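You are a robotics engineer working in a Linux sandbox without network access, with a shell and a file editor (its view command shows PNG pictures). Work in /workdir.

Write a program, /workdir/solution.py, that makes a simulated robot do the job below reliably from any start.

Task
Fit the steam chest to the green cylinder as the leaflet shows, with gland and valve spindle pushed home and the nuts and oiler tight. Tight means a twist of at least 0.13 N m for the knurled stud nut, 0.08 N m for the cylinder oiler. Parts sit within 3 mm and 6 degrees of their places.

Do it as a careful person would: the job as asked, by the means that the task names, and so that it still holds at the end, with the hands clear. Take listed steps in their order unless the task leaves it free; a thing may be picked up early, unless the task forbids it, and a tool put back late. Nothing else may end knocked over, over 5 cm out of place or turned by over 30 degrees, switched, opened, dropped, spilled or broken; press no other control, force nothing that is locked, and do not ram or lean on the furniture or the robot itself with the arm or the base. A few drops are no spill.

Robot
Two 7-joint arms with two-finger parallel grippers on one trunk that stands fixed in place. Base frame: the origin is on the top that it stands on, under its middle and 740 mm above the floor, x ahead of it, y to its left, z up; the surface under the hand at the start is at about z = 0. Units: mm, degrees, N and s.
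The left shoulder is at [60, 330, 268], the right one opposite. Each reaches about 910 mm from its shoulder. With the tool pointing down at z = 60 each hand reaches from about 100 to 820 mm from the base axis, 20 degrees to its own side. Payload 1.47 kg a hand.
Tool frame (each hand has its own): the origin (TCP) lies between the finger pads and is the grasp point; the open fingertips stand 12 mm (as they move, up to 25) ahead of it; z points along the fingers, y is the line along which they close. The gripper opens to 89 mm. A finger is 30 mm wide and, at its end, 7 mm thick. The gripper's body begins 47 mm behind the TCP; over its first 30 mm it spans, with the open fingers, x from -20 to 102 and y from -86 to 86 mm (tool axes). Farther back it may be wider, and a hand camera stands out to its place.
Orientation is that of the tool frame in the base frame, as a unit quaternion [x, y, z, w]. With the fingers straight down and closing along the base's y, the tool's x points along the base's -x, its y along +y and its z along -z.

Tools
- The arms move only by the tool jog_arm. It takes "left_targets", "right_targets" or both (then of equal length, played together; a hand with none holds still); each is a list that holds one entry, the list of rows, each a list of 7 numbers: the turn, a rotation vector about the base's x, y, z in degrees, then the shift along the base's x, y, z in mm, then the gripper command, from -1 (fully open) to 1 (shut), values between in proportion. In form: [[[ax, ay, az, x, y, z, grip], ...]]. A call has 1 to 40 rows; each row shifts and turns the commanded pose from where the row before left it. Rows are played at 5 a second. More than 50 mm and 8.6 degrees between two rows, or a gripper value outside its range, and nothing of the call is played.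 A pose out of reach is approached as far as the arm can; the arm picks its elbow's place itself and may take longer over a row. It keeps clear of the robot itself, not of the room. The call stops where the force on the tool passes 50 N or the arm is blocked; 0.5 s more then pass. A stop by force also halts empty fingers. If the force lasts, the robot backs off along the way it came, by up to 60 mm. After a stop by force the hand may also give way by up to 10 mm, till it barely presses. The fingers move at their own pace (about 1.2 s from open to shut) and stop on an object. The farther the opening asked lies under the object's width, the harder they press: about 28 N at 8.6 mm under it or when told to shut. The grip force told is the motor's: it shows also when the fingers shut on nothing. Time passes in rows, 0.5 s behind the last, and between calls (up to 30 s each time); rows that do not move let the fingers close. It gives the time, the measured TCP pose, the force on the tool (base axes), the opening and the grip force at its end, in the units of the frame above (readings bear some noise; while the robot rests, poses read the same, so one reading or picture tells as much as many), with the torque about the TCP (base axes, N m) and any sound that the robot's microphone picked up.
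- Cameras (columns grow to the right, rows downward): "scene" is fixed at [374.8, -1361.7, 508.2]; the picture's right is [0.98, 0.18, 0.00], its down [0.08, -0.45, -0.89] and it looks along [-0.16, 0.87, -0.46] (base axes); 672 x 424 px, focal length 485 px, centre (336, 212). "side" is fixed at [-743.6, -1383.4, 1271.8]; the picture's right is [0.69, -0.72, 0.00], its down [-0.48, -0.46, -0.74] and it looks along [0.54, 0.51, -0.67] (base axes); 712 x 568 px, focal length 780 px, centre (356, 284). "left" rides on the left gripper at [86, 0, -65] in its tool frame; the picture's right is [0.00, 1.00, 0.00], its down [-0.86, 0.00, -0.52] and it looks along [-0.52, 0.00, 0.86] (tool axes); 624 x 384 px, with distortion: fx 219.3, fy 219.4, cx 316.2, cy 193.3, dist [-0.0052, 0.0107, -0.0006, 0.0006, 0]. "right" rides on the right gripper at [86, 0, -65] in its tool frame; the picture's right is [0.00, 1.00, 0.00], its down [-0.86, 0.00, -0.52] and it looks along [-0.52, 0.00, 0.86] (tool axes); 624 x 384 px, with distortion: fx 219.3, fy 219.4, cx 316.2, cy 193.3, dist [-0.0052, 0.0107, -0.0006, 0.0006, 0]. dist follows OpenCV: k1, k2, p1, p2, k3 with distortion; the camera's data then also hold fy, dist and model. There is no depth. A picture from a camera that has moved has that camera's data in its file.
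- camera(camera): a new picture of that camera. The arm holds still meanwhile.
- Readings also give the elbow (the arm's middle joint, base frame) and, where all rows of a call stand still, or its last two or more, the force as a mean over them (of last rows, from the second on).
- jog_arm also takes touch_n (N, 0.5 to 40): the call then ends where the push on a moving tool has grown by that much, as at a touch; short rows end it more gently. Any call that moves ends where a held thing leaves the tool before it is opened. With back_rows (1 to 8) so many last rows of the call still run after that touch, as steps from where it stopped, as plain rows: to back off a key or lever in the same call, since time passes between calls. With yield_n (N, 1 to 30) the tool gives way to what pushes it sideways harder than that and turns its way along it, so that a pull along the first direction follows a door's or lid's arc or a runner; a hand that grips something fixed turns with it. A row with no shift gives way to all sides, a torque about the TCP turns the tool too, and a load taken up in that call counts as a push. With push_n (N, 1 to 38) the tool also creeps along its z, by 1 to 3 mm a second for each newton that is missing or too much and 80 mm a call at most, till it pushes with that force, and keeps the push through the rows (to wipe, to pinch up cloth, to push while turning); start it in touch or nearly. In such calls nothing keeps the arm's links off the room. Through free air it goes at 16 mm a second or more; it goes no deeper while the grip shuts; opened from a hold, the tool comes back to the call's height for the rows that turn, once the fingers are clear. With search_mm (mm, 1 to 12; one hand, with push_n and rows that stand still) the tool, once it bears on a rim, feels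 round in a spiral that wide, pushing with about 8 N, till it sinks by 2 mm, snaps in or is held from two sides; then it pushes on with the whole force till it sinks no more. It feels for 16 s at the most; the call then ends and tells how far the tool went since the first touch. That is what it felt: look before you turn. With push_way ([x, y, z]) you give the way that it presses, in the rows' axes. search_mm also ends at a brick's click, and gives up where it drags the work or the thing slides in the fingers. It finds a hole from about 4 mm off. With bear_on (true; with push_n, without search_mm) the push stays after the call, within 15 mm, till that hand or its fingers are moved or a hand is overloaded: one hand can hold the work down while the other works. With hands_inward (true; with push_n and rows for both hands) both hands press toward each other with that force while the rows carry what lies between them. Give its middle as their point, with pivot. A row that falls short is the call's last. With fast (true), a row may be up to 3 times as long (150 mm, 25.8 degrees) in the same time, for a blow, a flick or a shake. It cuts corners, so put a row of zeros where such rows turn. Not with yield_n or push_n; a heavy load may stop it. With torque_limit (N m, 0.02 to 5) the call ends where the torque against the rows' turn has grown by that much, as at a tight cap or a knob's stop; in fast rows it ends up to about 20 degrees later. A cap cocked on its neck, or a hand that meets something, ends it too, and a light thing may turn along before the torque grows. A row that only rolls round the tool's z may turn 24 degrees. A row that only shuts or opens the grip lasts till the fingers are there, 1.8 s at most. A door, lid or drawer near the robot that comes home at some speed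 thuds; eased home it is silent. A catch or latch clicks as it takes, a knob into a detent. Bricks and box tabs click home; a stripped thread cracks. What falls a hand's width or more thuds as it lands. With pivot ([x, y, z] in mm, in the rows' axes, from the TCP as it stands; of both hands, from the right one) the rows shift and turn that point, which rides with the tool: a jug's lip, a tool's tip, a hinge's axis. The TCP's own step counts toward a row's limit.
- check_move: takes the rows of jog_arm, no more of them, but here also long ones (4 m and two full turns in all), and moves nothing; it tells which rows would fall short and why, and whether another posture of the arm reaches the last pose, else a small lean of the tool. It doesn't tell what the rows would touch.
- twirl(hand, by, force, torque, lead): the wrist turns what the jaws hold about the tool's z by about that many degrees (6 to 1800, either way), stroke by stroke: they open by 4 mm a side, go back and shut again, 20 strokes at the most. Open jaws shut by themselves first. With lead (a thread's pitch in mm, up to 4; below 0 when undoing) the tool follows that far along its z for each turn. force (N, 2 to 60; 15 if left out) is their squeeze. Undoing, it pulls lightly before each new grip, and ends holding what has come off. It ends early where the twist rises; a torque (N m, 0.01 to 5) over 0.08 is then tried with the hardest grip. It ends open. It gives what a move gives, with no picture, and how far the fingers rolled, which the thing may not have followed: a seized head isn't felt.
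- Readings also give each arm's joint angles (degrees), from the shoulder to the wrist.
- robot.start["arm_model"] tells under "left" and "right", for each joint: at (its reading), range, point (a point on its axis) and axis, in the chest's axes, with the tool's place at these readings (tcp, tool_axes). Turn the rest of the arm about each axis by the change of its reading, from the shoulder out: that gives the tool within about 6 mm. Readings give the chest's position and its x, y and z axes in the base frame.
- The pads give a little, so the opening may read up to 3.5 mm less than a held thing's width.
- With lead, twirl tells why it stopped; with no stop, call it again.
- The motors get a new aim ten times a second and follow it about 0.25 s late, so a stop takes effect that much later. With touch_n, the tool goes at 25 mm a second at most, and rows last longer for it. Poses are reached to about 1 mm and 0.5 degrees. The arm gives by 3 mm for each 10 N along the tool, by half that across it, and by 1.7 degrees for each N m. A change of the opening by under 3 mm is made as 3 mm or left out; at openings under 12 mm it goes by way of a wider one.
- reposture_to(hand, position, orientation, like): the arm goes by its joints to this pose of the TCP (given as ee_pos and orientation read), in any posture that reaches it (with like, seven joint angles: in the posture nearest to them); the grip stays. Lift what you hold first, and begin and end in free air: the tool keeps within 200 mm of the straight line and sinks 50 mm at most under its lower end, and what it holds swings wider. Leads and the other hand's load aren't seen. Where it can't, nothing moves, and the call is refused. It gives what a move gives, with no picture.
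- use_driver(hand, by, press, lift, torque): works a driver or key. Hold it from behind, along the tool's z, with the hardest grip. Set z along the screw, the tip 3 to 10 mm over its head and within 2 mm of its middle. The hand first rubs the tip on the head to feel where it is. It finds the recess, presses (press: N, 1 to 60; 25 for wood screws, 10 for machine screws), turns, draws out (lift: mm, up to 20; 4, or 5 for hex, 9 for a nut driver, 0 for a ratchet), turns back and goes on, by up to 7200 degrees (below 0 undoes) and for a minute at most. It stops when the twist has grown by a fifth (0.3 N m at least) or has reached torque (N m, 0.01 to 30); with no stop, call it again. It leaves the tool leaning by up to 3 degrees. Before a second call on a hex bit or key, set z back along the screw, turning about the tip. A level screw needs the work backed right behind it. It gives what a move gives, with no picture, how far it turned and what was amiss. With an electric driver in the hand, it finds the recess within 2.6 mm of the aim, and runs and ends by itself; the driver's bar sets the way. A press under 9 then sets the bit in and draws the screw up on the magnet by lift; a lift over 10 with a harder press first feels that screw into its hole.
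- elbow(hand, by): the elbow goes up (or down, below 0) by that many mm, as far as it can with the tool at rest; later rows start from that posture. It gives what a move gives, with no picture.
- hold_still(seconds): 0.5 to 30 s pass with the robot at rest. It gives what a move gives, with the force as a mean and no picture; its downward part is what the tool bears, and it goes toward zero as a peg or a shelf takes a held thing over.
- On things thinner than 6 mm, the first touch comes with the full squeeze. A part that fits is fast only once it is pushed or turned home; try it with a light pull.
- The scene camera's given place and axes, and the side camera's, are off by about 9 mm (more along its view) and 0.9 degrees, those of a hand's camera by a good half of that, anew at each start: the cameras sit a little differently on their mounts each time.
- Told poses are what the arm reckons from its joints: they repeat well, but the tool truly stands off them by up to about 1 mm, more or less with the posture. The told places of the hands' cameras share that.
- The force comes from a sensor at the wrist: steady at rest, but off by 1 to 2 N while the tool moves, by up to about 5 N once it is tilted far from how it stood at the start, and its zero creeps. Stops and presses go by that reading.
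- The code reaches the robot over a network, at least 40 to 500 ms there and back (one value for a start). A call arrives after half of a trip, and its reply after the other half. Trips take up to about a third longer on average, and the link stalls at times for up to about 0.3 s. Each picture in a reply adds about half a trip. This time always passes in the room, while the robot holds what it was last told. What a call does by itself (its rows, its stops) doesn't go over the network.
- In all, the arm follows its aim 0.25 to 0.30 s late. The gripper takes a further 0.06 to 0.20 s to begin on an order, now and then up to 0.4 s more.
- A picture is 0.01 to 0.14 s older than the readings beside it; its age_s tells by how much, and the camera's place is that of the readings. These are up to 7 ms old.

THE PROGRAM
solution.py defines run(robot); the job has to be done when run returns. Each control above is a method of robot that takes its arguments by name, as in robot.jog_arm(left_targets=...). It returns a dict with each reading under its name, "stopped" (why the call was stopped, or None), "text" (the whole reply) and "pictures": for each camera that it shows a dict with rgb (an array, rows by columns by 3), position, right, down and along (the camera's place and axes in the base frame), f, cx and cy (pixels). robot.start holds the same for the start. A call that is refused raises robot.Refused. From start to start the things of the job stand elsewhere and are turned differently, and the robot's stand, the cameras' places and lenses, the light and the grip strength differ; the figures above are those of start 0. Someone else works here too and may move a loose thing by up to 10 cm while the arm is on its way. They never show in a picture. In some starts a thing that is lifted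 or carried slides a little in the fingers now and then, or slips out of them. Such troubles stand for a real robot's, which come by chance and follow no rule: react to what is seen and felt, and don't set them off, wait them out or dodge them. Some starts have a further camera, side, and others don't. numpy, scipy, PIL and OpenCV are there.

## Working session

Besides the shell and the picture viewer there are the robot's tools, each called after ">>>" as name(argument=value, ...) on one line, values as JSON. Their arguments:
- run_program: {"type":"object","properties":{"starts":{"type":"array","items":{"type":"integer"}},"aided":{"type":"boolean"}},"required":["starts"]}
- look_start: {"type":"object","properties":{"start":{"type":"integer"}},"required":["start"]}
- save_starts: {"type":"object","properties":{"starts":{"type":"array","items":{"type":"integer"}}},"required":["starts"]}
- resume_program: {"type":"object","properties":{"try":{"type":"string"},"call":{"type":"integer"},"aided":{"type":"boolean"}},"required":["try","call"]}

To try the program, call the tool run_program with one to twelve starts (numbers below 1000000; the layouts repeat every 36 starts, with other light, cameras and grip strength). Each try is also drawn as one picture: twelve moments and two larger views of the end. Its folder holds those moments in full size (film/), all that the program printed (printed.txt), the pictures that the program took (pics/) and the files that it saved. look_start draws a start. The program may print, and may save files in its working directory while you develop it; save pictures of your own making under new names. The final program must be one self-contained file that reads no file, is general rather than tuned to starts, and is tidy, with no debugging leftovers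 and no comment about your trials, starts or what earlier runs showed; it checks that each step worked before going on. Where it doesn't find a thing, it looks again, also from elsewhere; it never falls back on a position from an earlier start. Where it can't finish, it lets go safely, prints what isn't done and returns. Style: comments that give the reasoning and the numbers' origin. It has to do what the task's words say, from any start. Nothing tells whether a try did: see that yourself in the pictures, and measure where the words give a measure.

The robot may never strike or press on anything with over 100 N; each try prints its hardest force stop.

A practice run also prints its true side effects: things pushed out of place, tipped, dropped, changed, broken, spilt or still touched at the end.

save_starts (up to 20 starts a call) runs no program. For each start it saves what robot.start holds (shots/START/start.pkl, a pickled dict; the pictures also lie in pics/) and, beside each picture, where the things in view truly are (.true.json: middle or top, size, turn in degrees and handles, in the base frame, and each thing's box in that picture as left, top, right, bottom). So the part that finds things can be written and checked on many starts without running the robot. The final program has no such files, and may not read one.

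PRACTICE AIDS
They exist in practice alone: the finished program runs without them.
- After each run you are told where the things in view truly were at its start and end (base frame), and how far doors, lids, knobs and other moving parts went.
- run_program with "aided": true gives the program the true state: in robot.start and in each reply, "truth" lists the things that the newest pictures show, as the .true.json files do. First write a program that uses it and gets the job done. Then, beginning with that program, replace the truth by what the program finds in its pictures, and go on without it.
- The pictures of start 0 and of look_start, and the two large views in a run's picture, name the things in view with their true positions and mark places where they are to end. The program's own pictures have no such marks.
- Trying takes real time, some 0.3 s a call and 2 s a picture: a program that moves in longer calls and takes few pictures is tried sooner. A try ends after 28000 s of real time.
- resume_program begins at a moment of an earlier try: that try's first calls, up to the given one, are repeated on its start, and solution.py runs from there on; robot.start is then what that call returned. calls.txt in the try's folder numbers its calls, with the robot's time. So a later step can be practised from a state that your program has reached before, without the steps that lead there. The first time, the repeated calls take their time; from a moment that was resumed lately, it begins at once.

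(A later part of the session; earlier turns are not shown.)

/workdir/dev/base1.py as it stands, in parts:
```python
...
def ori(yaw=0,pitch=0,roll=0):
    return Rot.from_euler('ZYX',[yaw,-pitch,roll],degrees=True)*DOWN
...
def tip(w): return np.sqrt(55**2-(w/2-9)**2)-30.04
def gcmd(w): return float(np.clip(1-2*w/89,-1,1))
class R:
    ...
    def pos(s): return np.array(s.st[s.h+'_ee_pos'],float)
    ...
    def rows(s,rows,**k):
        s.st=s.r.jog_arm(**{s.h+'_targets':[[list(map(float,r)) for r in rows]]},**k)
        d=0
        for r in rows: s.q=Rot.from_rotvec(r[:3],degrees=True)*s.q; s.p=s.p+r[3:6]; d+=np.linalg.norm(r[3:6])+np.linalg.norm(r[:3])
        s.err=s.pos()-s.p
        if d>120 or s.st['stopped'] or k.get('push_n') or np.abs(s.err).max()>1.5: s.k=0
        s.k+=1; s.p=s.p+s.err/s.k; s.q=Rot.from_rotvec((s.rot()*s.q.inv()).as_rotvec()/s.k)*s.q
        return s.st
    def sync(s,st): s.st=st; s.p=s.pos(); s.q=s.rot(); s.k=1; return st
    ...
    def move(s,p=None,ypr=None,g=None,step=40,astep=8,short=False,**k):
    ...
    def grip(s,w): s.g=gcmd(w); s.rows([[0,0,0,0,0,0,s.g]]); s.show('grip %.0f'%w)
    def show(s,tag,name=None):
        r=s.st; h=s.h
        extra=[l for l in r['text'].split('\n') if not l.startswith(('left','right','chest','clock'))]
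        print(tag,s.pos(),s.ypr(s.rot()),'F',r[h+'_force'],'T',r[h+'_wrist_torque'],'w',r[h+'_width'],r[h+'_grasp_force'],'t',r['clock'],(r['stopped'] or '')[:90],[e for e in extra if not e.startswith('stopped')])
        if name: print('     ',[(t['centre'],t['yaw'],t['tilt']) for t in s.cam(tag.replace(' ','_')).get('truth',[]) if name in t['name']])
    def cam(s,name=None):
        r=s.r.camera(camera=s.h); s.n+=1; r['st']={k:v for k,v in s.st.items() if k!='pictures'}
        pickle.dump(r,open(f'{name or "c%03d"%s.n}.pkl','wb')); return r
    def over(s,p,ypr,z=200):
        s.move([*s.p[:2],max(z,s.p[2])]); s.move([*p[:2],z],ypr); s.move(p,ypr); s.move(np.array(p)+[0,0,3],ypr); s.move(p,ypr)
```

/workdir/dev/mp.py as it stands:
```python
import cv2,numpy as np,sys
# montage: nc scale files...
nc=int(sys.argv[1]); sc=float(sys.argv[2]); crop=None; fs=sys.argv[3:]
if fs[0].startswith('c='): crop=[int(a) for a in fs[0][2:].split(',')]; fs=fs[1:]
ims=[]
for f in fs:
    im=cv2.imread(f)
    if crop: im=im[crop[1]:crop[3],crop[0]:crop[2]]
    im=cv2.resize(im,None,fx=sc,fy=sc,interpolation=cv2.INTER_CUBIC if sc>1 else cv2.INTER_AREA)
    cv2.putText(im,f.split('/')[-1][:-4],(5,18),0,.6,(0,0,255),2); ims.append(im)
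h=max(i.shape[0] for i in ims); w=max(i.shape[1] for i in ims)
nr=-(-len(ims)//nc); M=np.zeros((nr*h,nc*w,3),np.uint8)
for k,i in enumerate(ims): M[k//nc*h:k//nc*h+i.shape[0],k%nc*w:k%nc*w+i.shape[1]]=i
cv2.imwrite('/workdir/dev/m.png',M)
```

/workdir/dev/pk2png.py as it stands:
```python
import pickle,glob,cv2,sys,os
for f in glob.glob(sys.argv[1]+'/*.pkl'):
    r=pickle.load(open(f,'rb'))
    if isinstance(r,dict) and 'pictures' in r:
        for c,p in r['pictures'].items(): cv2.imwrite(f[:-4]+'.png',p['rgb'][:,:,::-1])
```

View /workdir/dev/m.png

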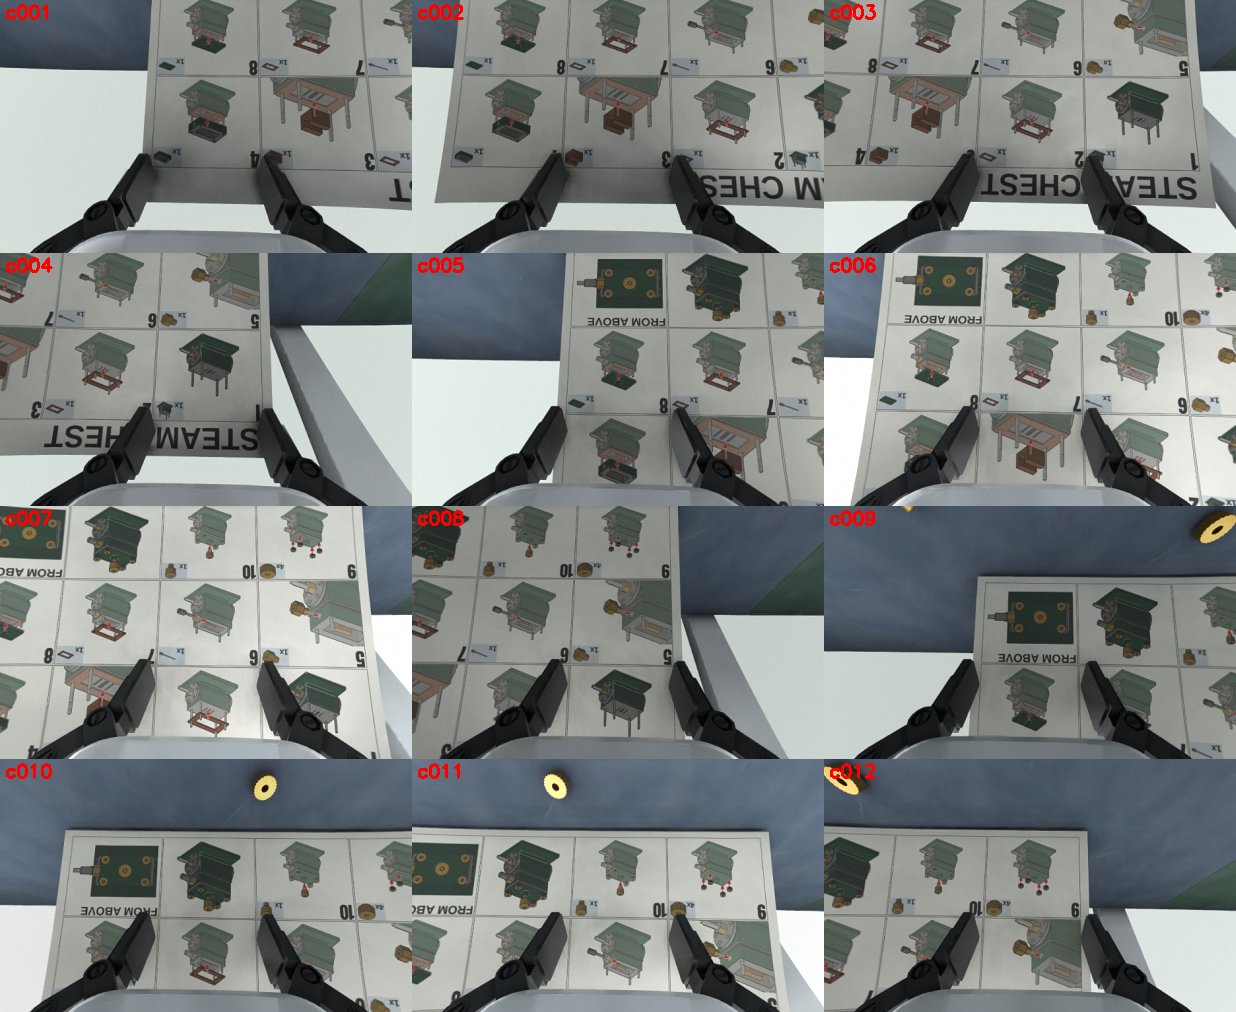

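```bash
cd /workdir; python3 - <<'EOF'
import cv2,numpy as np
a=cv2.imread('runs/004_start5/c008.png')[100:250,130:420][::-1,::-1]
b=cv2.imread('runs/004_start5/c010.png')[110:250,80:370][::-1,::-1]
f=lambda i:cv2.resize(np.clip(i*(235/np.percentile(i,90)),0,255).astype(np.uint8),None,fx=4.4,fy=4.4,interpolation=cv2.INTER_CUBIC)
cv2.imwrite('dev/m.png',np.vstack([f(a),f(b)]))
EOF
```

```text
(no output)
```

View /workdir/dev/m.png

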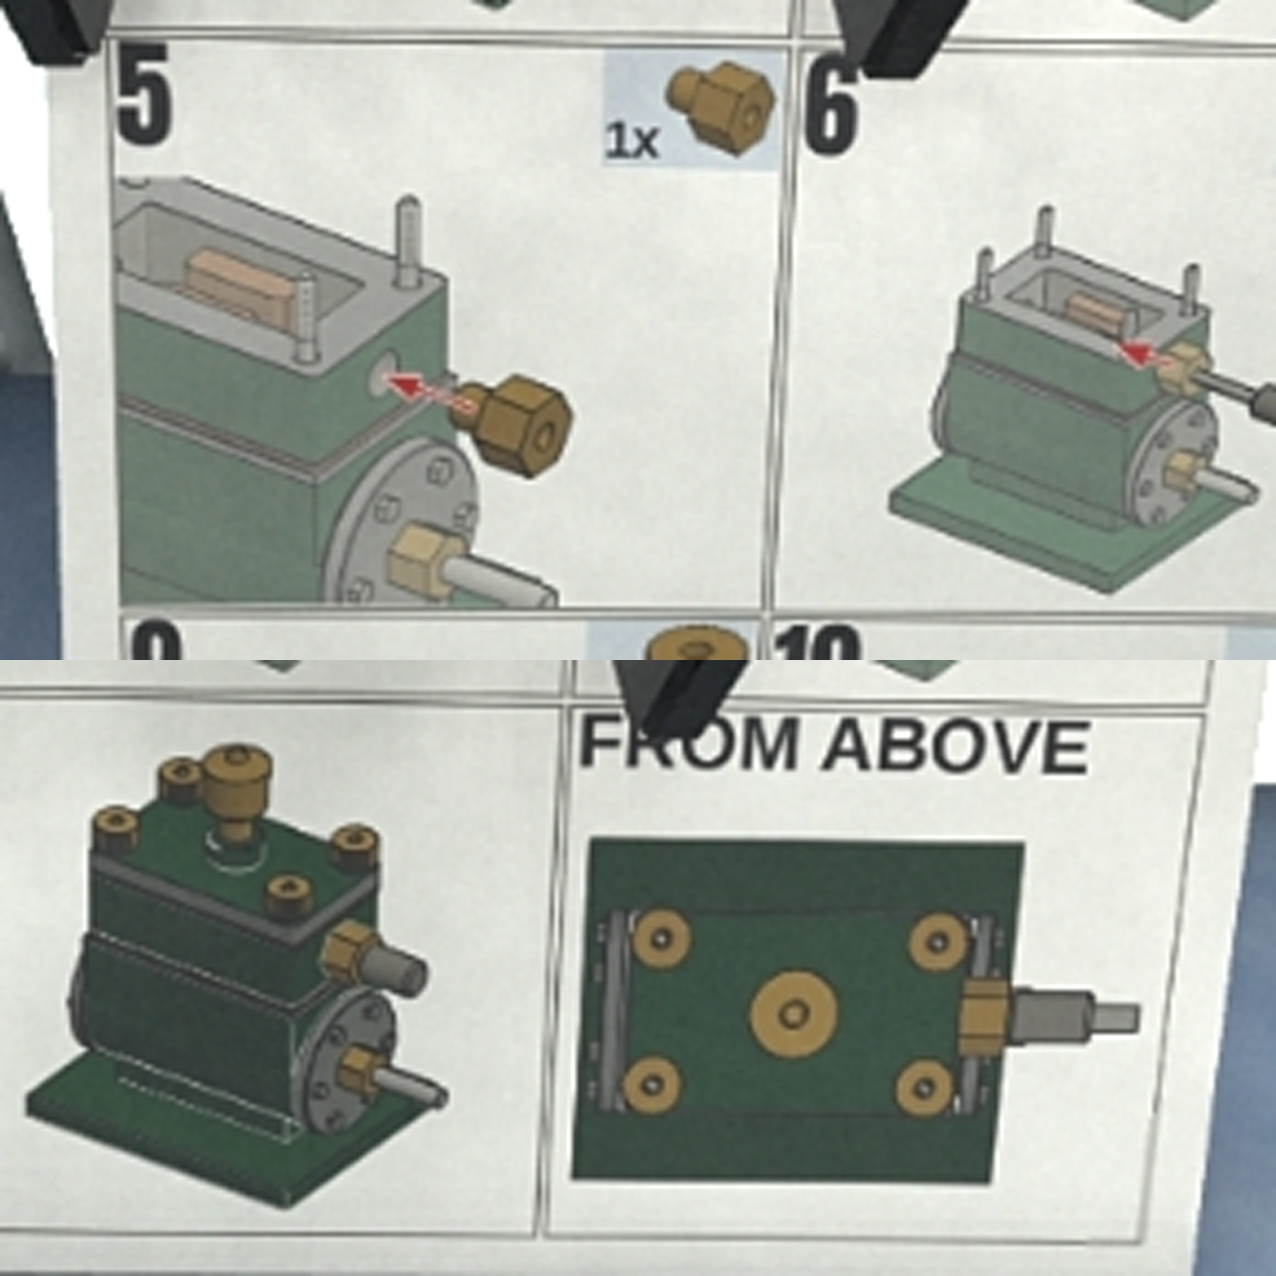

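```bash
cd /workdir; cat > dev/t18.py <<'EOF'
C=np.array([296.6,15.0,78])
def run(robot):
    r=R(robot,'right',g=1); r.show('resume','gland')
    b=R(robot,'left',g=gcmd(30))
    def test(tag):
        for i in range(9):
            r.move(r.p+[0,1,0])
            if r.st['right_force'][1]<-12: break
        r.show(tag+' pushed','gland')
        r.st=robot.hold_still(seconds=2); r.show(tag+' wait')
        r.move(r.pos()+[0,-9,0],step=2); r.show(tag+' pulled','gland')
        r.sync(r.st); r.move(r.p+[0,9,0],step=2,touch_n=4); r.show(tag+' again')
    def roll(a):
        c=r.p+r.q.apply([0,0,22.5]); r.move(c-ori(90,0,a).apply([0,0,22.5]),(90,0,a),astep=3); r.show('roll','gland')
    test('a')
    roll(15); test('b'); roll(0); test('c'); roll(30)
    b.move(b.p+[0,8,30],step=10); b.move(b.p+[0,-22,0],(270,10)); b.show('over')
    b.move(b.p+[0,0,-20],step=3,touch_n=4); b.show('touch top')
    b.rows([[0,0,0,0,0,0,b.g]]*10,push_n=35,push_way=[0,0,-1],bear_on=True); b.show('press','chest')
    r.st=b.st; test('d')
EOF
cat dev/base1.py dev/t18.py > solution.py
```

```text
(no output)
```

>>> resume_program(try="016_start5", call=103, aided=true)

```text
start 5: the program ran to its end; ended at 241 s after 56 calls; force stops 0; side effects: sc block is still touched; sc chest is still touched; sc gland is still touched; picture: runs/018_start5/film.png
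truly, at the start (base frame, mm): copper gasket middle [208.0, 308.0, 21.0], turned -84.0 degrees; steam chest middle [375.0, 160.0, 13.0], turned -134.0 degrees; slide valve middle [186.0, 191.0, 11.0], turned 128.0 degrees; brass gland middle [337.0, -248.0, 10.0], turned 81.0 degrees; valve spindle middle [280.0, -324.0, 25.0], turned -91.0 degrees; copper gasket middle [303.0, 318.0, 21.0], turned -84.0 degrees; chest cover middle [332.0, -135.0, 13.0], turned -175.0 degrees; cylinder oiler middle [440.0, -246.0, 12.0], turned 30.0 degrees; knurled stud nut middle [471.0, -3.0, 6.0], turned 140.0 degrees; knurled stud nut middle [140.0, 20.0, 6.0], turned 61.0 degrees; knurled stud nut middle [409.0, 60.0, 6.0], turned -169.0 degrees; knurled stud nut middle [244.0, -230.0, 6.0], turned -122.0 degrees; green cylinder middle [296.0, -4.0, 65.0], turned -90.0 degrees; leaflet middle [610.0, 1.0, 133.0], turned -90.0 degrees; spindle rest middle [280.0, -327.0, 14.0], turned -91.0 degrees; gasket rack middle [255.0, 313.0, 10.0], turned -84.0 degrees
truly, at the end (base frame, mm): copper gasket middle [208.0, 308.0, 21.0], turned -84.0 degrees; steam chest middle [297.0, 12.0, 93.0], turned -90.0 degrees; slide valve middle [297.0, 11.0, 89.0], turned 90.0 degrees; brass gland middle [296.0, -37.0, 93.0], turned -90.0 degrees; valve spindle middle [280.0, -324.0, 25.0], turned -91.0 degrees; copper gasket middle [296.0, 12.0, 79.0], turned -90.0 degrees; chest cover middle [332.0, -135.0, 13.0], turned -175.0 degrees; cylinder oiler middle [440.0, -246.0, 12.0], turned 30.0 degrees; knurled stud nut middle [471.0, -3.0, 6.0], turned 140.0 degrees; knurled stud nut middle [140.0, 20.0, 6.0], turned 61.0 degrees; knurled stud nut middle [409.0, 60.0, 6.0], turned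 -169.0 degrees; knurled stud nut middle [244.0, -230.0, 6.0], turned -122.0 degrees; green cylinder middle [296.0, -7.0, 65.0], turned -90.0 degrees; gasket rack middle [255.0, 313.0, 10.0], turned -84.0 degrees; spindle rest middle [280.0, -327.0, 14.0], turned -91.0 degrees; leaflet middle [610.0, 1.0, 133.0], turned -90.0 degrees
0.2, -13.4, 1.2] T [-0.23, 0.02, 0.06] w 20.1 26.1 t 191.2  []
b pulled [303.5 -54.7 116. ] [90.12  0.34 15.11] F [-1.4, 0.4, -0.9] T [-0.01, 0.02, 0.03] w 20.1 26.0 t 193.1  []
      [([297.0, -36.0, 93.0], -90.0, 15)]
b again [303.5 -52.4 115.9] [90.17 -0.06 15.19] F [-1.1, 0.1, -1.0] T [-0.01, 0.0, 0.02] w 20.1 25.9 t 195.4 stopped in row 5 (right hand): the force on the tool changed by as much as was asked; the  []
roll [297.2 -52.9 116.5] [90.32  0.49 -0.16] F [-2.4, 0.3, -1.0] T [-0.03, 0.03, 0.05] w 20.1 26.2 t 197.4  []
      [([297.0, -34.0, 93.0], -90.0, 30)]
c pushed [297.3 -51.5 116.4] [89.92 -0.24  0.08] F [-2.0, -13.8, 4.8] T [-0.23, 0.01, 0.05] w 20.1 26.2 t 205.8  []
      [([297.0, -33.0, 93.0], -90.0, 30)]
c wait [297.3 -51.4 116.6] [89.92 -0.24  0.08] F [-1.9, -13.6, 4.6] T [-0.22, 0.02, 0.06] w 20.1 26.0 t 209.2  []
c pulled [297.1 -55.4 116.9] [90.32  0.49 -0.  ] F [-2.0, 0.8, -1.0] T [-0.04, 0.05, 0.06] w 20.1 26.1 t 211.2  []
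      [([297.0, -37.0, 93.0], -90.0, 30)]
c again [297.2 -52.8 116.6] [90.16  0.49 -0.16] F [-1.4, -0.3, -0.7] T [-0.07, 0.01, 0.04] w 20.1 26.0 t 213.3 stopped in row 4 (right hand): the force on the tool changed by as much as was asked; the  []
roll [308.5 -53.1 114.1] [89.89 -0.2  30.  ] F [-0.1, 0.0, -1.0] T [-0.01, 0.03, -0.01] w 20.1 26.1 t 216.4  []
      [([297.0, -34.0, 93.0], -90.0, 0)]
over [296.5  73.6 141.6] [-89.67   9.16  -0.11] F [1.6, 18.0, 5.1] T [0.28, 0.04, 0.0] w 29.6 0.2 t 219.8  []
touch top [296.7  73.2 141.5] [-89.67   9.08  -0.03] F [0.8, -0.3, -0.8] T [0.04, 0.11, -0.03] w 29.6 0.0 t 221.1 stopped in row 2 (left hand): the force on the tool changed by as much as was asked; the c []
press [300.2  73.2 128.1] [-89.4   10.14  -0.3 ] F [-5.4, 11.5, 32.2] T [-0.14, 0.38, 0.3] w 28.7 0.0 t 224.7  []
      [([297.0, 13.0, 93.0], -90.0, 0), ([332.0, -135.0, 13.0], -175.0, 0)]
d pushed [308.5 -54.6 113.3] [89.86 -0.71 30.15] F [0.1, -12.8, 2.0] T [-0.19, 0.06, 0.1] w 20.1 25.6 t 233.4  []
      [([297.0, -36.0, 93.0], -90.0, 0)]
d wait [308.6 -54.6 113.3] [89.86 -0.71 30.15] F [0.1, -12.6, 1.9] T [-0.18, 0.09, 0.12] w 20.1 25.4 t 236.8  []
d pulled [309.  -58.5 113.6] [89.86 -0.12 29.92] F [0.0, -0.1, -1.2] T [0.0, 0.06, -0.01] w 20.1 25.9 t 238.7  []
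      [([297.0, -40.0, 93.0], -90.0, 1)]
d again [308.2 -54.9 113. ] [89.89 -0.2  29.84] F [-0.3, -1.4, -0.9] T [-0.01, 0.04, -0.01] w 20.1 26.1 t 241.0 stopped in row 5 (right hand): the force on the tool changed by as much as was asked; the  []
```

```bash
cd /workdir; cut -c1-200 runs/018_start5/printed.txt | head -22
```

```text
resume [309.1 -52.6 113.9] [90.02 -0.08 30.08] F [-0.5, -3.2, -0.1] T [-0.09, 0.02, 0.02] w 20.1 25.9 t 163.6  []
      [([297.0, -34.0, 93.0], -90.0, 0)]
a pushed [309.2 -51.6 113.5] [90.03 -0.41 30.25] F [-0.4, -12.5, 2.4] T [-0.12, 0.04, 0.12] w 20.1 25.5 t 169.8  []
      [([297.0, -33.0, 93.0], -90.0, 0)]
a wait [309.1 -51.6 113.5] [90.05 -0.49 30.18] F [-0.4, -12.4, 2.1] T [-0.14, 0.05, 0.15] w 20.1 25.9 t 173.2  []
a pulled [308.9 -56.  113.6] [90.16  0.04 30.  ] F [-0.8, 0.0, -0.9] T [-0.01, 0.06, 0.03] w 20.1 25.8 t 175.1  []
      [([297.0, -37.0, 93.0], -90.0, 1)]
a again [308.8 -52.5 113.7] [90.04 -0.16 30.  ] F [0.1, -0.1, -1.0] T [0.0, 0.05, -0.01] w 20.1 25.3 t 177.4 stopped in row 5 (right hand): the force on the tool changed by as much as was asked; the  
roll [303.3 -53.1 115.9] [89.94  0.48 15.11] F [-0.4, -0.3, -0.9] T [-0.01, -0.01, 0.0] w 20.1 25.6 t 179.5  []
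      [([297.0, -34.0, 93.0], -90.0, 15)]
b pushed [303.4 -51.5 115.7] [89.86 -0.18 15.27] F [0.3, -13.7, 1.3] T [-0.2, 0.03, 0.07] w 20.1 25.9 t 187.8  []
      [([297.0, -33.0, 93.0], -90.0, 15)]
b wait [303.4 -51.5 115.7] [89.88 -0.34 15.27] F [0.2, -13.4, 1.2] T [-0.23, 0.02, 0.06] w 20.1 26.1 t 191.2  []
b pulled [303.5 -54.7 116. ] [90.12  0.34 15.11] F [-1.4, 0.4, -0.9] T [-0.01, 0.02, 0.03] w 20.1 26.0 t 193.1  []
      [([297.0, -36.0, 93.0], -90.0, 15)]
b again [303.5 -52.4 115.9] [90.17 -0.06 15.19] F [-1.1, 0.1, -1.0] T [-0.01, 0.0, 0.02] w 20.1 25.9 t 195.4 stopped in row 5 (right hand): the force on the tool changed by as much as was asked; the  
roll [297.2 -52.9 116.5] [90.32  0.49 -0.16] F [-2.4, 0.3, -1.0] T [-0.03, 0.03, 0.05] w 20.1 26.2 t 197.4  []
      [([297.0, -34.0, 93.0], -90.0, 30)]
c pushed [297.3 -51.5 116.4] [89.92 -0.24  0.08] F [-2.0, -13.8, 4.8] T [-0.23, 0.01, 0.05] w 20.1 26.2 t 205.8  []
      [([297.0, -33.0, 93.0], -90.0, 30)]
c wait [297.3 -51.4 116.6] [89.92 -0.24  0.08] F [-1.9, -13.6, 4.6] T [-0.22, 0.02, 0.06] w 20.1 26.0 t 209.2  []
c pulled [297.1 -55.4 116.9] [90.32  0.49 -0.  ] F [-2.0, 0.8, -1.0] T [-0.04, 0.05, 0.06] w 20.1 26.1 t 211.2  []
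```

```bash
cd /workdir; cat > dev/t19.py <<'EOF'
C=np.array([296.6,15.0,78])
def u(a): return np.array([np.cos(np.radians(a)),np.sin(np.radians(a)),0])
def tr(r,name): return [t for t in r.r.camera(camera=r.h)['truth'] if name in t['name']][0]
def run(robot):
    r=R(robot,'right',g=gcmd(32)); r.show('resume')
    r.move([330,-560,200],(100,0))
    b=R(robot,'left',g=gcmd(26)); b.sync(r.st)
    b.over([337,-248,90],(81,0),z=220)
    g=np.array(tr(b,'gland')['centre'])+u(81)*18
    q=ori(81,0,30); g=g-q.apply([0,0,tip(20)-2.5])
    b.move(g-q.apply([0,0,30]),(81,0,30)); b.move(g,step=8,touch_n=5); b.show('down','gland')
    b.grip(0); b.show('gland held','gland')
    b.move([*b.p[:2],100]); b.show('up','gland')
    q=ori(270,0,30); p=np.array([C[0],-76,93])-q.apply([0,0,tip(20)-2.5])
    b.over(p,(270,0,30),z=190); b.show('gland before','gland')
    if b.st['left_width']<18: return
    t=tr(b,'gland')['centre']; b.move(b.p+[C[0]-t[0],0,93-t[2]])
    b.move(b.p+[0,28,0],step=2,touch_n=4); b.show('gland touch','gland')
    r.st=b.st
    r.over([280,-380,100],(89,0),z=150); t=tr(r,'valve spindle'); print(t)
    h=np.array(t['centre'])+u(t['yaw'])*58
    r.move([*h[:2],70],(t['yaw']+180,0)); r.move([*h[:2],44],step=8,touch_n=5); r.grip(0); r.show('spindle held','valve spindle')
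    r.move([*h[:2],112],step=15); r.move([C[0],-195,112],(90,0)); r.show('spindle before','valve spindle')
EOF
cat dev/base1.py dev/t19.py > solution.py
```

```text
(no output)
```

>>> resume_program(try="010_start5", call=70, aided=true)

```text
start 5: the program ran to its end; ended at 145 s after 20 calls; force stops 0; side effects: none; picture: runs/019_start5/film.png
truly, at the start (base frame, mm): copper gasket middle [208.0, 308.0, 21.0], turned -84.0 degrees; steam chest middle [375.0, 160.0, 13.0], turned -134.0 degrees; slide valve middle [186.0, 191.0, 11.0], turned 128.0 degrees; brass gland middle [337.0, -248.0, 10.0], turned 81.0 degrees; valve spindle middle [280.0, -324.0, 25.0], turned -91.0 degrees; copper gasket middle [303.0, 318.0, 21.0], turned -84.0 degrees; chest cover middle [332.0, -135.0, 13.0], turned -175.0 degrees; cylinder oiler middle [440.0, -246.0, 12.0], turned 30.0 degrees; knurled stud nut middle [471.0, -3.0, 6.0], turned 140.0 degrees; knurled stud nut middle [140.0, 20.0, 6.0], turned 61.0 degrees; knurled stud nut middle [409.0, 60.0, 6.0], turned -169.0 degrees; knurled stud nut middle [244.0, -230.0, 6.0], turned -122.0 degrees; green cylinder middle [296.0, -4.0, 65.0], turned -90.0 degrees; leaflet middle [610.0, 1.0, 133.0], turned -90.0 degrees; spindle rest middle [280.0, -327.0, 14.0], turned -91.0 degrees; gasket rack middle [255.0, 313.0, 10.0], turned -84.0 degrees
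truly, at the end (base frame, mm): copper gasket middle [208.0, 308.0, 21.0], turned -84.0 degrees; steam chest middle [297.0, 15.0, 93.0], turned -90.0 degrees; slide valve middle [297.0, 14.0, 89.0], turned 90.0 degrees; brass gland middle [351.0, -172.0, 11.0], turned -159.0 degrees; valve spindle middle [280.0, -324.0, 25.0], turned -91.0 degrees; copper gasket middle [296.0, 14.0, 79.0], turned -90.0 degrees; chest cover middle [332.0, -135.0, 13.0], turned -175.0 degrees; cylinder oiler middle [440.0, -246.0, 12.0], turned 30.0 degrees; knurled stud nut middle [471.0, -3.0, 6.0], turned 140.0 degrees; knurled stud nut middle [140.0, 20.0, 6.0], turned 61.0 degrees; knurled stud nut middle [409.0, 60.0, 6.0], turned -169.0 degrees; knurled stud nut middle [244.0, -230.0, 6.0], turned -122.0 degrees; green cylinder middle [296.0, -4.0, 65.0], turned -90.0 degrees; spindle rest middle [280.0, -327.0, 14.0], turned -91.0 degrees; idler gear middle [131.0, -640.0, 19.0], turned -73.0 degrees; leaflet middle [425.0, -850.0, 133.0], turned -90.0 degrees
resume [ 337.6 -248.   120.2] [89.92 -0.08  0.08] F [0.0, 0.2, -0.5] T [-0.05, 0.0, 0.01] w 88.7 0.0 t 110.7  []
down [ 352.  -231.7   30.9] [80.54 -0.   28.84] F [1.2, -0.9, 3.2] T [0.14, 0.03, -0.08] w 25.7 0.0 t 129.1  []
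      [([337.0, -248.0, 10.0], 81.0, 0)]
grip 0 [ 350.9 -231.8   29.7] [81.15 -0.09 28.74] F [0.4, -1.3, 2.6] T [0.09, 0.11, -0.06] w 20.1 25.8 t 131.2  []
gland held [ 350.9 -231.8   29.7] [81.15 -0.09 28.74] F [0.4, -1.3, 2.6] T [0.09, 0.11, -0.06] w 20.1 25.8 t 131.2  []
      [([338.0, -248.0, 10.0], 81.0, 0)]
up [ 350.7 -230.9   98.7] [81.09  0.14 28.83] F [0.4, -0.9, -0.7] T [0.13, 0.04, -0.08] w 20.4 0.6 t 133.0  []
      [([351.0, -173.0, 11.0], -158.0, 91)]
gland before [285.1 -76.4 112.8] [-89.96  -0.16  30.  ] F [-1.0, 1.4, 0.7] T [-0.19, -0.07, -0.11] w 0.0 21.1 t 144.8  []
      [([351.0, -172.0, 11.0], -159.0, 94)]
```

```bash
cd /workdir; tail -3 runs/019_start5/calls.txt; python3 dev/pk2png.py runs/019_start5; cd runs/019_start5; python3 ../../dev/mp.py 2 1 gland_before.png gland_touch.png spindle_held.png spindle_before.png
```

```text
88 143.7 s jog_arm
89 144.8 s jog_arm
90 145.2 s camera[ WARN:0@0.013] global loadsave.cpp:275 findDecoder imread_('gland_touch.png'): can't open/read file: check file path/integrity
Traceback (most recent call last):
  File "/workdir/runs/019_start5/../../dev/mp.py", line 9, in <module>
    im=cv2.resize(im,None,fx=sc,fy=sc,interpolation=cv2.INTER_CUBIC if sc>1 else cv2.INTER_AREA)
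cv2.error: OpenCV(4.12.0) /io/opencv/modules/imgproc/src/resize.cpp:4208: error: (-215:Assertion failed) !ssize.empty() in function 'resize'
```

View /workdir/dev/m.png

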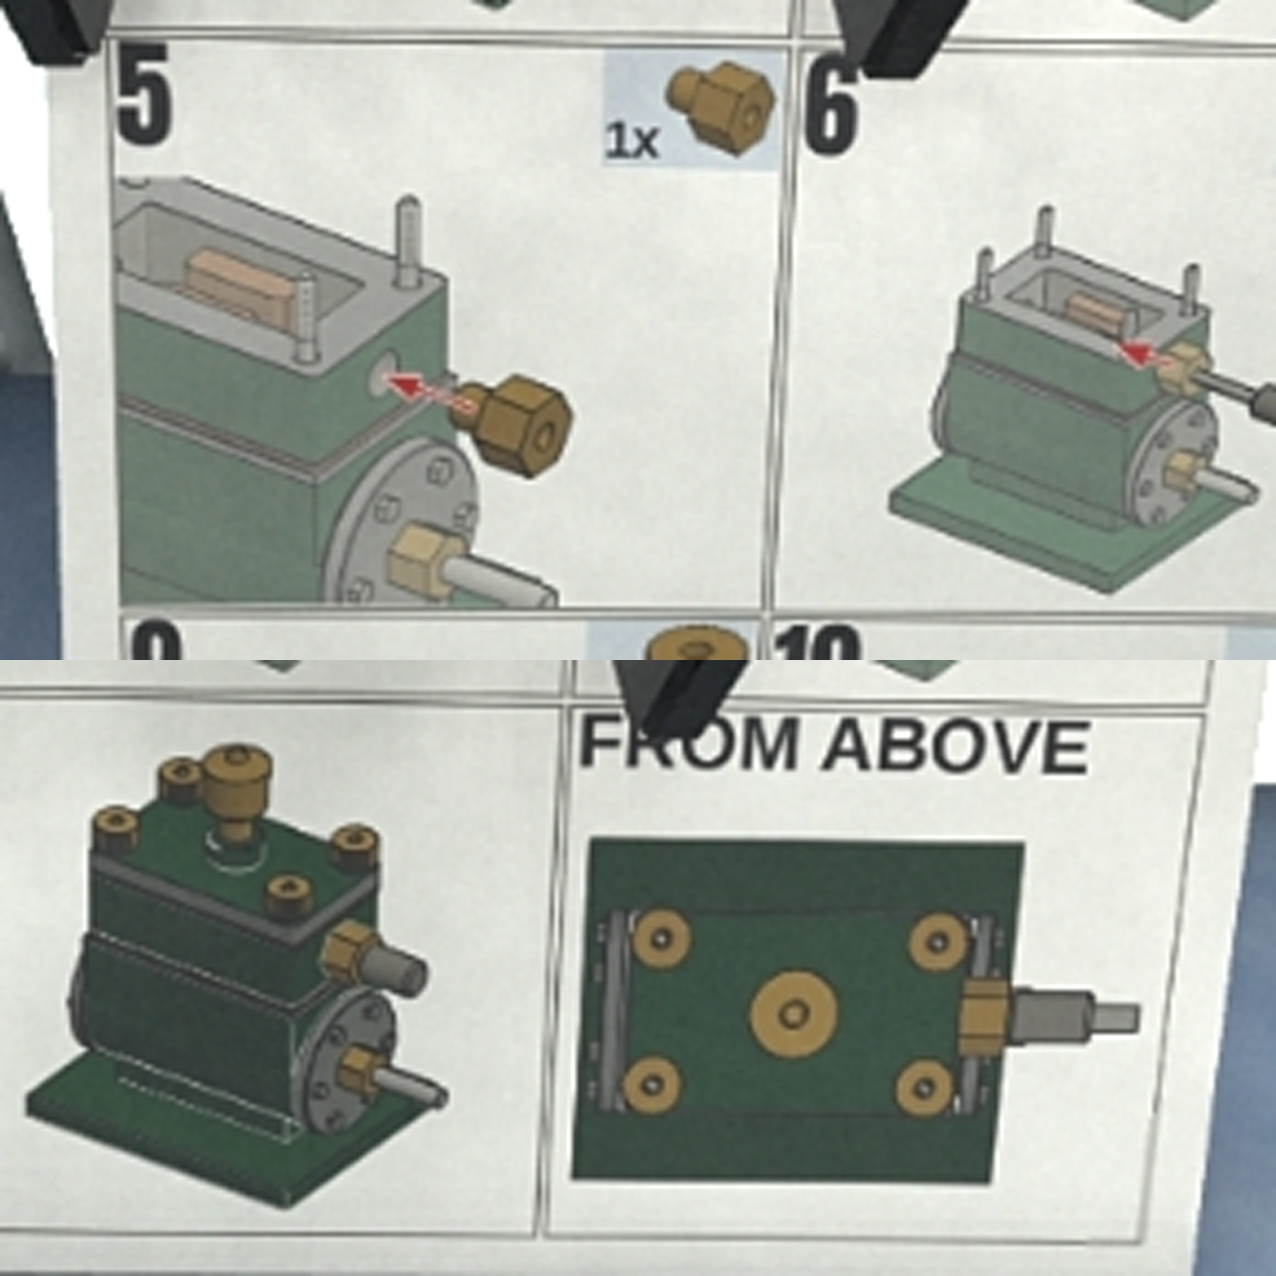

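```bash
cd /workdir; python3 - <<'EOF'
s=open('dev/t19.py').read()
s=s.replace("u(81)*18","u(81)*17").replace("q=ori(81,0,30); g=g-q.apply([0,0,tip(20)-2.5])","q=ori(81,0,0); g=g-q.apply([0,0,17])").replace("(81,0,30)","(81,0,0)").replace("gcmd(26)","gcmd(34)")
s=s.replace("q=ori(270,0,30); p=np.array([C[0],-76,93])-q.apply([0,0,tip(20)-2.5])","p=np.array([C[0],-76,110])").replace("(270,0,30)","(270,0,0)")
open('dev/t20.py','w').write(s)
EOF
cat dev/base1.py dev/t20.py > solution.py
```

```text
(no output)
```

>>> resume_program(try="010_start5", call=70, aided=true)

```text
start 5: the program ran to its end; ended at 170 s after 37 calls; force stops 0; side effects: sc gland is still touched; sc spindle is still touched; picture: runs/020_start5/film.png
truly, at the start (base frame, mm): copper gasket middle [208.0, 308.0, 21.0], turned -84.0 degrees; steam chest middle [375.0, 160.0, 13.0], turned -134.0 degrees; slide valve middle [186.0, 191.0, 11.0], turned 128.0 degrees; brass gland middle [337.0, -248.0, 10.0], turned 81.0 degrees; valve spindle middle [280.0, -324.0, 25.0], turned -91.0 degrees; copper gasket middle [303.0, 318.0, 21.0], turned -84.0 degrees; chest cover middle [332.0, -135.0, 13.0], turned -175.0 degrees; cylinder oiler middle [440.0, -246.0, 12.0], turned 30.0 degrees; knurled stud nut middle [471.0, -3.0, 6.0], turned 140.0 degrees; knurled stud nut middle [140.0, 20.0, 6.0], turned 61.0 degrees; knurled stud nut middle [409.0, 60.0, 6.0], turned -169.0 degrees; knurled stud nut middle [244.0, -230.0, 6.0], turned -122.0 degrees; green cylinder middle [296.0, -4.0, 65.0], turned -90.0 degrees; leaflet middle [610.0, 1.0, 133.0], turned -90.0 degrees; spindle rest middle [280.0, -327.0, 14.0], turned -91.0 degrees; gasket rack middle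 [255.0, 313.0, 10.0], turned -84.0 degrees
truly, at the end (base frame, mm): copper gasket middle [208.0, 308.0, 21.0], turned -84.0 degrees; steam chest middle [296.0, 16.0, 93.0], turned -90.0 degrees; slide valve middle [297.0, 14.0, 89.0], turned 90.0 degrees; brass gland middle [297.0, -33.0, 93.0], turned -90.0 degrees; valve spindle middle [297.0, -137.0, 93.0], turned -90.0 degrees; copper gasket middle [296.0, 14.0, 79.0], turned -90.0 degrees; chest cover middle [332.0, -135.0, 13.0], turned -175.0 degrees; cylinder oiler middle [440.0, -246.0, 12.0], turned 30.0 degrees; knurled stud nut middle [471.0, -3.0, 6.0], turned 140.0 degrees; knurled stud nut middle [140.0, 20.0, 6.0], turned 61.0 degrees; knurled stud nut middle [409.0, 60.0, 6.0], turned -169.0 degrees; knurled stud nut middle [244.0, -230.0, 6.0], turned -122.0 degrees; green cylinder middle [296.0, -4.0, 65.0], turned -90.0 degrees; spindle rest middle [280.0, -327.0, 14.0], turned -91.0 degrees; leaflet middle [610.0, 1.0, 133.0], turned -90.0 degrees; gasket rack middle [255.0, 313.0, 10.0], turned -84.0 degrees
resume [ 337.6 -248.   120.2] [89.92 -0.08  0.08] F [0.0, 0.2, -0.5] T [-0.05, 0.0, 0.01] w 88.7 0.0 t 110.7  []
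down [ 339.5 -231.4   26.7] [80.76 -0.27  0.38] F [0.0, 0.4, 0.1] T [-0.07, 0.0, -0.01] w 33.7 0.1 t 130.1  []
      [([337.0, -248.0, 10.0], 81.0, 0)]
grip 0 [ 339.4 -231.6   27. ] [80.76 -0.27  0.38] F [0.1, 0.1, 0.5] T [-0.02, -0.01, 0.0] w 22.8 25.4 t 132.1  []
gland held [ 339.4 -231.6   27. ] [80.76 -0.27  0.38] F [0.1, 0.1, 0.5] T [-0.02, -0.01, 0.0] w 22.8 25.4 t 132.1  []
      [([337.0, -248.0, 10.0], 81.0, 0)]
up [ 339.2 -230.9   99.6] [80.76  0.15  0.17] F [-0.1, -0.2, -0.8] T [0.06, -0.01, 0.0] w 22.8 26.0 t 134.0  []
      [([337.0, -248.0, 83.0], 81.0, 0)]
gland before [296.4 -76.5 110.7] [-90.16  -0.24  -0.08] F [-0.4, -0.4, -0.4] T [0.06, -0.06, -0.01] w 22.8 25.2 t 145.4  []
      [([297.0, -60.0, 93.0], -90.0, 0)]
gland touch [295.2 -49.6 109.9] [-90.16   0.    -0.16] F [0.2, -0.8, 0.1] T [0.01, -0.01, -0.01] w 22.8 25.8 t 151.9 stopped in row 14 (left hand): the force on the tool changed by as much as was asked; the  []
      [([296.0, -33.0, 93.0], -90.0, 0)]
{'name': 'valve spindle', 'centre': [280.0, -324.0, 25.0], 'size': [128.0, 15.0, 15.0], 'yaw': -91.0, 'tilt': 15, 'foot_top_z': [16.0, 34.0]}
grip 0 [ 279.1 -381.9   44. ] [89.11  0.   -0.32] F [-0.4, 0.2, -0.5] T [-0.05, -0.05, 0.02] w 14.8 25.9 t 165.1  []
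spindle held [ 279.1 -381.9   44. ] [89.11  0.   -0.32] F [-0.4, 0.2, -0.5] T [-0.05, -0.05, 0.02] w 14.8 25.9 t 165.1  []
      [([280.0, -324.0, 25.0], -91.0, 15)]
spindle before [ 296.6 -194.8  111.5] [89.92  0.08 -0.08] F [-0.1, 0.1, -0.7] T [-0.04, -0.01, 0.01] w 14.8 26.3 t 169.5  []
      [([297.0, -137.0, 93.0], -90.0, 15)]
```

```bash
cd /workdir; tail -3 runs/020_start5/calls.txt; python3 dev/pk2png.py runs/020_start5; cd runs/020_start5; python3 ../../dev/mp.py 2 1 gland_before.png gland_touch.png spindle_held.png spindle_before.png
```

```text
105 167.6 s jog_arm
106 169.5 s jog_arm
107 169.8 s camera
```

View /workdir/dev/m.png

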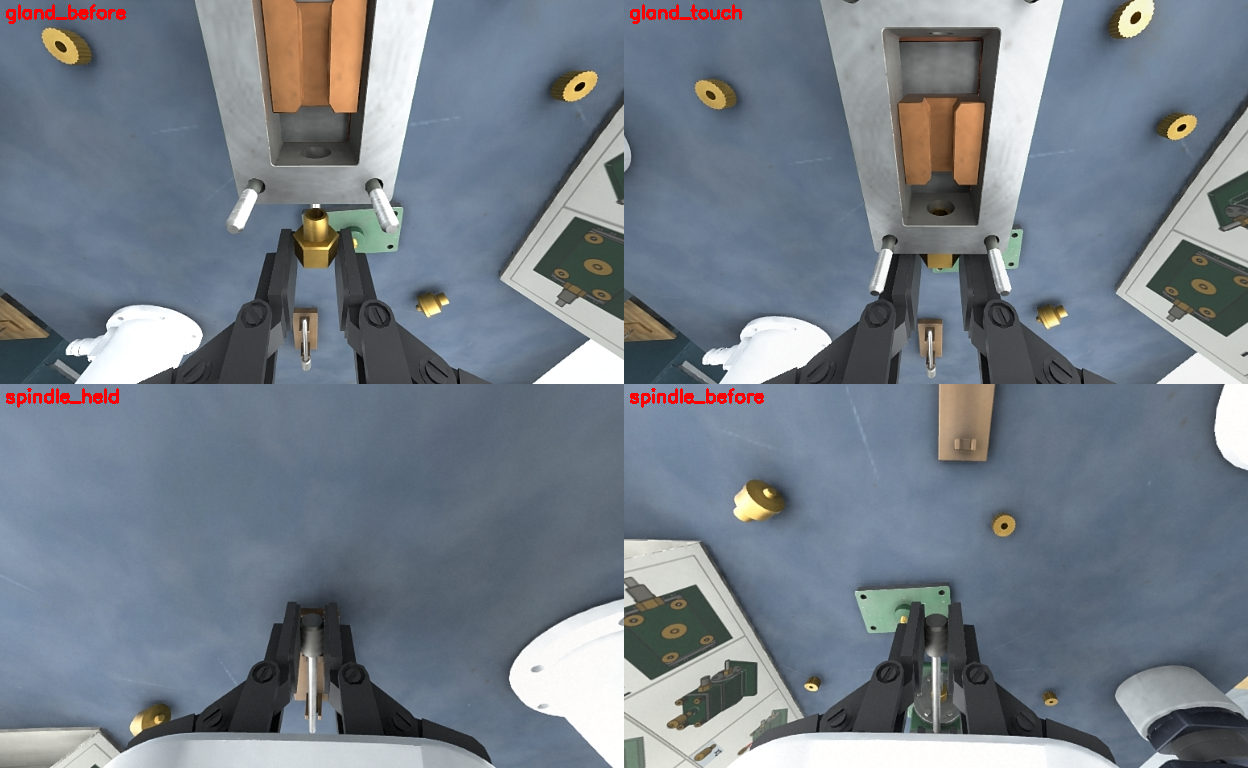

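```bash
cd /workdir; cat > dev/t21.py <<'EOF'
C=np.array([296.6,15.0,78])
def run(robot):
    r=R(robot,'right',g=1); r.show('resume','valve spindle')
    b=R(robot,'left',g=1); b.show('left','gland')
    def go(y):
        for i in range(4):
            st=r.move([C[0],y,112],step=3,touch_n=4); r.show('in %d'%y,'valve spindle')
            if not st['stopped']: return True
    if not go(-140): return
    b.st=r.st; b.grip(34); b.show('released','gland'); b.move([*b.p[:2],190]); b.g=gcmd(30)
    q=ori(270,10); off=q.apply([-15,0,tip(30)])
    p=np.array([C[0],C[1]+48,90])-off
    b.over(p+[0,8,0],(270,10),z=200); b.show('back','chest')
    b.move(p+[0,-4,0],step=2,touch_n=3); b.show('back touch','gland')
    r.st=b.st
    go(-62); r.show('home','gland')
    for i in range(14):
        r.move(r.p+[0,1.5,0]); r.show('step %d'%i); print('    L',r.st['left_force'],r.st['left_ee_pos'])
        if r.st['right_force'][1]<-40: break
    r.show('end','gland'); r.show('end','valve spindle')
EOF
cat dev/base1.py dev/t21.py > solution.py
```

```text
(no output)
```

>>> resume_program(try="020_start5", call=106, aided=true)

```text
start 5: the program ran to its end; ended at 181 s after 10 calls; force stops 0; side effects: sc gland is still touched; sc spindle is still touched; picture: runs/021_start5/film.png
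truly, at the start (base frame, mm): copper gasket middle [208.0, 308.0, 21.0], turned -84.0 degrees; steam chest middle [375.0, 160.0, 13.0], turned -134.0 degrees; slide valve middle [186.0, 191.0, 11.0], turned 128.0 degrees; brass gland middle [337.0, -248.0, 10.0], turned 81.0 degrees; valve spindle middle [280.0, -324.0, 25.0], turned -91.0 degrees; copper gasket middle [303.0, 318.0, 21.0], turned -84.0 degrees; chest cover middle [332.0, -135.0, 13.0], turned -175.0 degrees; cylinder oiler middle [440.0, -246.0, 12.0], turned 30.0 degrees; knurled stud nut middle [471.0, -3.0, 6.0], turned 140.0 degrees; knurled stud nut middle [140.0, 20.0, 6.0], turned 61.0 degrees; knurled stud nut middle [409.0, 60.0, 6.0], turned -169.0 degrees; knurled stud nut middle [244.0, -230.0, 6.0], turned -122.0 degrees; green cylinder middle [296.0, -4.0, 65.0], turned -90.0 degrees; leaflet middle [610.0, 1.0, 133.0], turned -90.0 degrees; spindle rest middle [280.0, -327.0, 14.0], turned -91.0 degrees; gasket rack middle [255.0, 313.0, 10.0], turned -84.0 degrees
truly, at the end (base frame, mm): copper gasket middle [208.0, 308.0, 21.0], turned -84.0 degrees; steam chest middle [297.0, 16.0, 93.0], turned -90.0 degrees; slide valve middle [297.0, 14.0, 89.0], turned 90.0 degrees; brass gland middle [297.0, -33.0, 93.0], turned -90.0 degrees; valve spindle middle [297.0, -98.0, 92.0], turned -90.0 degrees; copper gasket middle [296.0, 14.0, 79.0], turned -90.0 degrees; chest cover middle [332.0, -135.0, 13.0], turned -175.0 degrees; cylinder oiler middle [440.0, -246.0, 12.0], turned 30.0 degrees; knurled stud nut middle [471.0, -3.0, 6.0], turned 140.0 degrees; knurled stud nut middle [140.0, 20.0, 6.0], turned 61.0 degrees; knurled stud nut middle [409.0, 60.0, 6.0], turned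 -169.0 degrees; knurled stud nut middle [244.0, -230.0, 6.0], turned -122.0 degrees; green cylinder middle [296.0, -4.0, 65.0], turned -90.0 degrees; spindle rest middle [280.0, -327.0, 14.0], turned -91.0 degrees; leaflet middle [610.0, 1.0, 133.0], turned -90.0 degrees; gasket rack middle [255.0, 313.0, 10.0], turned -84.0 degrees
resume [ 296.8 -195.   112. ] [89.92  0.08 -0.08] F [-0.1, 0.1, -0.7] T [-0.04, -0.01, 0.01] w 14.8 25.9 t 169.5  []
      [([297.0, -137.0, 93.0], -90.0, 15)]
left [296.2 -49.9 109.7] [-90.16   0.    -0.16] F [-0.3, -0.5, 0.0] T [0.04, 0.0, -0.01] w 22.8 25.9 t 169.5  []
      [([297.0, -33.0, 93.0], -90.0, 0)]
in -140 [ 296.3 -159.4  112.3] [89.92  0.24 -0.08] F [0.1, -0.6, -1.1] T [0.0, 0.02, 0.01] w 14.8 25.8 t 174.3 stopped in row 14 (right hand): the force on the tool changed by as much as was asked (han []
      [([297.0, -101.0, 93.0], -90.0, 15)]
in -140 [ 296.6 -159.1  112.2] [89.84  0.24 -0.08] F [-0.3, -1.2, -0.7] T [0.07, -0.05, 0.01] w 14.8 26.0 t 176.1 stopped in row 2 (right hand): the force on the tool changed by as much as was asked (hand []
      [([297.0, -101.0, 93.0], -90.0, 14)]
in -140 [ 296.6 -158.1  112.2] [89.84  0.57 -0.08] F [-0.5, -2.2, -0.1] T [0.17, -0.06, 0.03] w 14.8 25.9 t 178.1 stopped in row 3 (right hand): the force on the tool changed by as much as was asked (hand []
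      [([297.0, -99.0, 93.0], -90.0, 14)]
in -140 [ 296.9 -156.8  111.9] [89.84  0.89 -0.08] F [-0.5, -2.1, -0.4] T [0.38, -0.05, 0.04] w 14.8 25.7 t 180.0 stopped in row 3 (right hand): the force on the tool changed by as much as was asked (hand []
      [([297.0, -98.0, 92.0], -90.0, 14)]
```

```bash
cd /workdir; cut -c1-200 runs/021_start5/printed.txt | head -40
```

```text
resume [ 296.8 -195.   112. ] [89.92  0.08 -0.08] F [-0.1, 0.1, -0.7] T [-0.04, -0.01, 0.01] w 14.8 25.9 t 169.5  []
      [([297.0, -137.0, 93.0], -90.0, 15)]
left [296.2 -49.9 109.7] [-90.16   0.    -0.16] F [-0.3, -0.5, 0.0] T [0.04, 0.0, -0.01] w 22.8 25.9 t 169.5  []
      [([297.0, -33.0, 93.0], -90.0, 0)]
in -140 [ 296.3 -159.4  112.3] [89.92  0.24 -0.08] F [0.1, -0.6, -1.1] T [0.0, 0.02, 0.01] w 14.8 25.8 t 174.3 stopped in row 14 (right hand): the force on the tool changed by as much as was asked (ha
      [([297.0, -101.0, 93.0], -90.0, 15)]
in -140 [ 296.6 -159.1  112.2] [89.84  0.24 -0.08] F [-0.3, -1.2, -0.7] T [0.07, -0.05, 0.01] w 14.8 26.0 t 176.1 stopped in row 2 (right hand): the force on the tool changed by as much as was asked (
      [([297.0, -101.0, 93.0], -90.0, 14)]
in -140 [ 296.6 -158.1  112.2] [89.84  0.57 -0.08] F [-0.5, -2.2, -0.1] T [0.17, -0.06, 0.03] w 14.8 25.9 t 178.1 stopped in row 3 (right hand): the force on the tool changed by as much as was asked (
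      [([297.0, -99.0, 93.0], -90.0, 14)]
in -140 [ 296.9 -156.8  111.9] [89.84  0.89 -0.08] F [-0.5, -2.1, -0.4] T [0.38, -0.05, 0.04] w 14.8 25.7 t 180.0 stopped in row 3 (right hand): the force on the tool changed by as much as was asked (
      [([297.0, -98.0, 92.0], -90.0, 14)]
```

```bash
cd /workdir; cat > dev/t22.py <<'EOF'
C=np.array([296.6,15.0,78])
def run(robot):
    r=R(robot,'right',g=1); r.show('resume','valve spindle')
    b=R(robot,'left',g=1); b.show('left','gland')
    r.move([C[0],-162,112],step=5)
    for i in range(22):
        r.move(r.p+[0,2,0]); r.show('step %d'%i); print('    L',r.st['left_force'],r.st['left_wrist_torque'],r.st['left_ee_pos'])
        if i%4==3:
            b.st=r.st; t=b.cam('l%d'%i)['truth']; print([(x['name'][-6:],x['centre'],x['tilt']) for x in t if 'spindle' in x['name'] or 'gland' in x['name'] or 'slide' in x['name']])
        if r.st['right_force'][1]<-14: break
EOF
cat dev/base1.py dev/t22.py > solution.py
```

```text
(no output)
```

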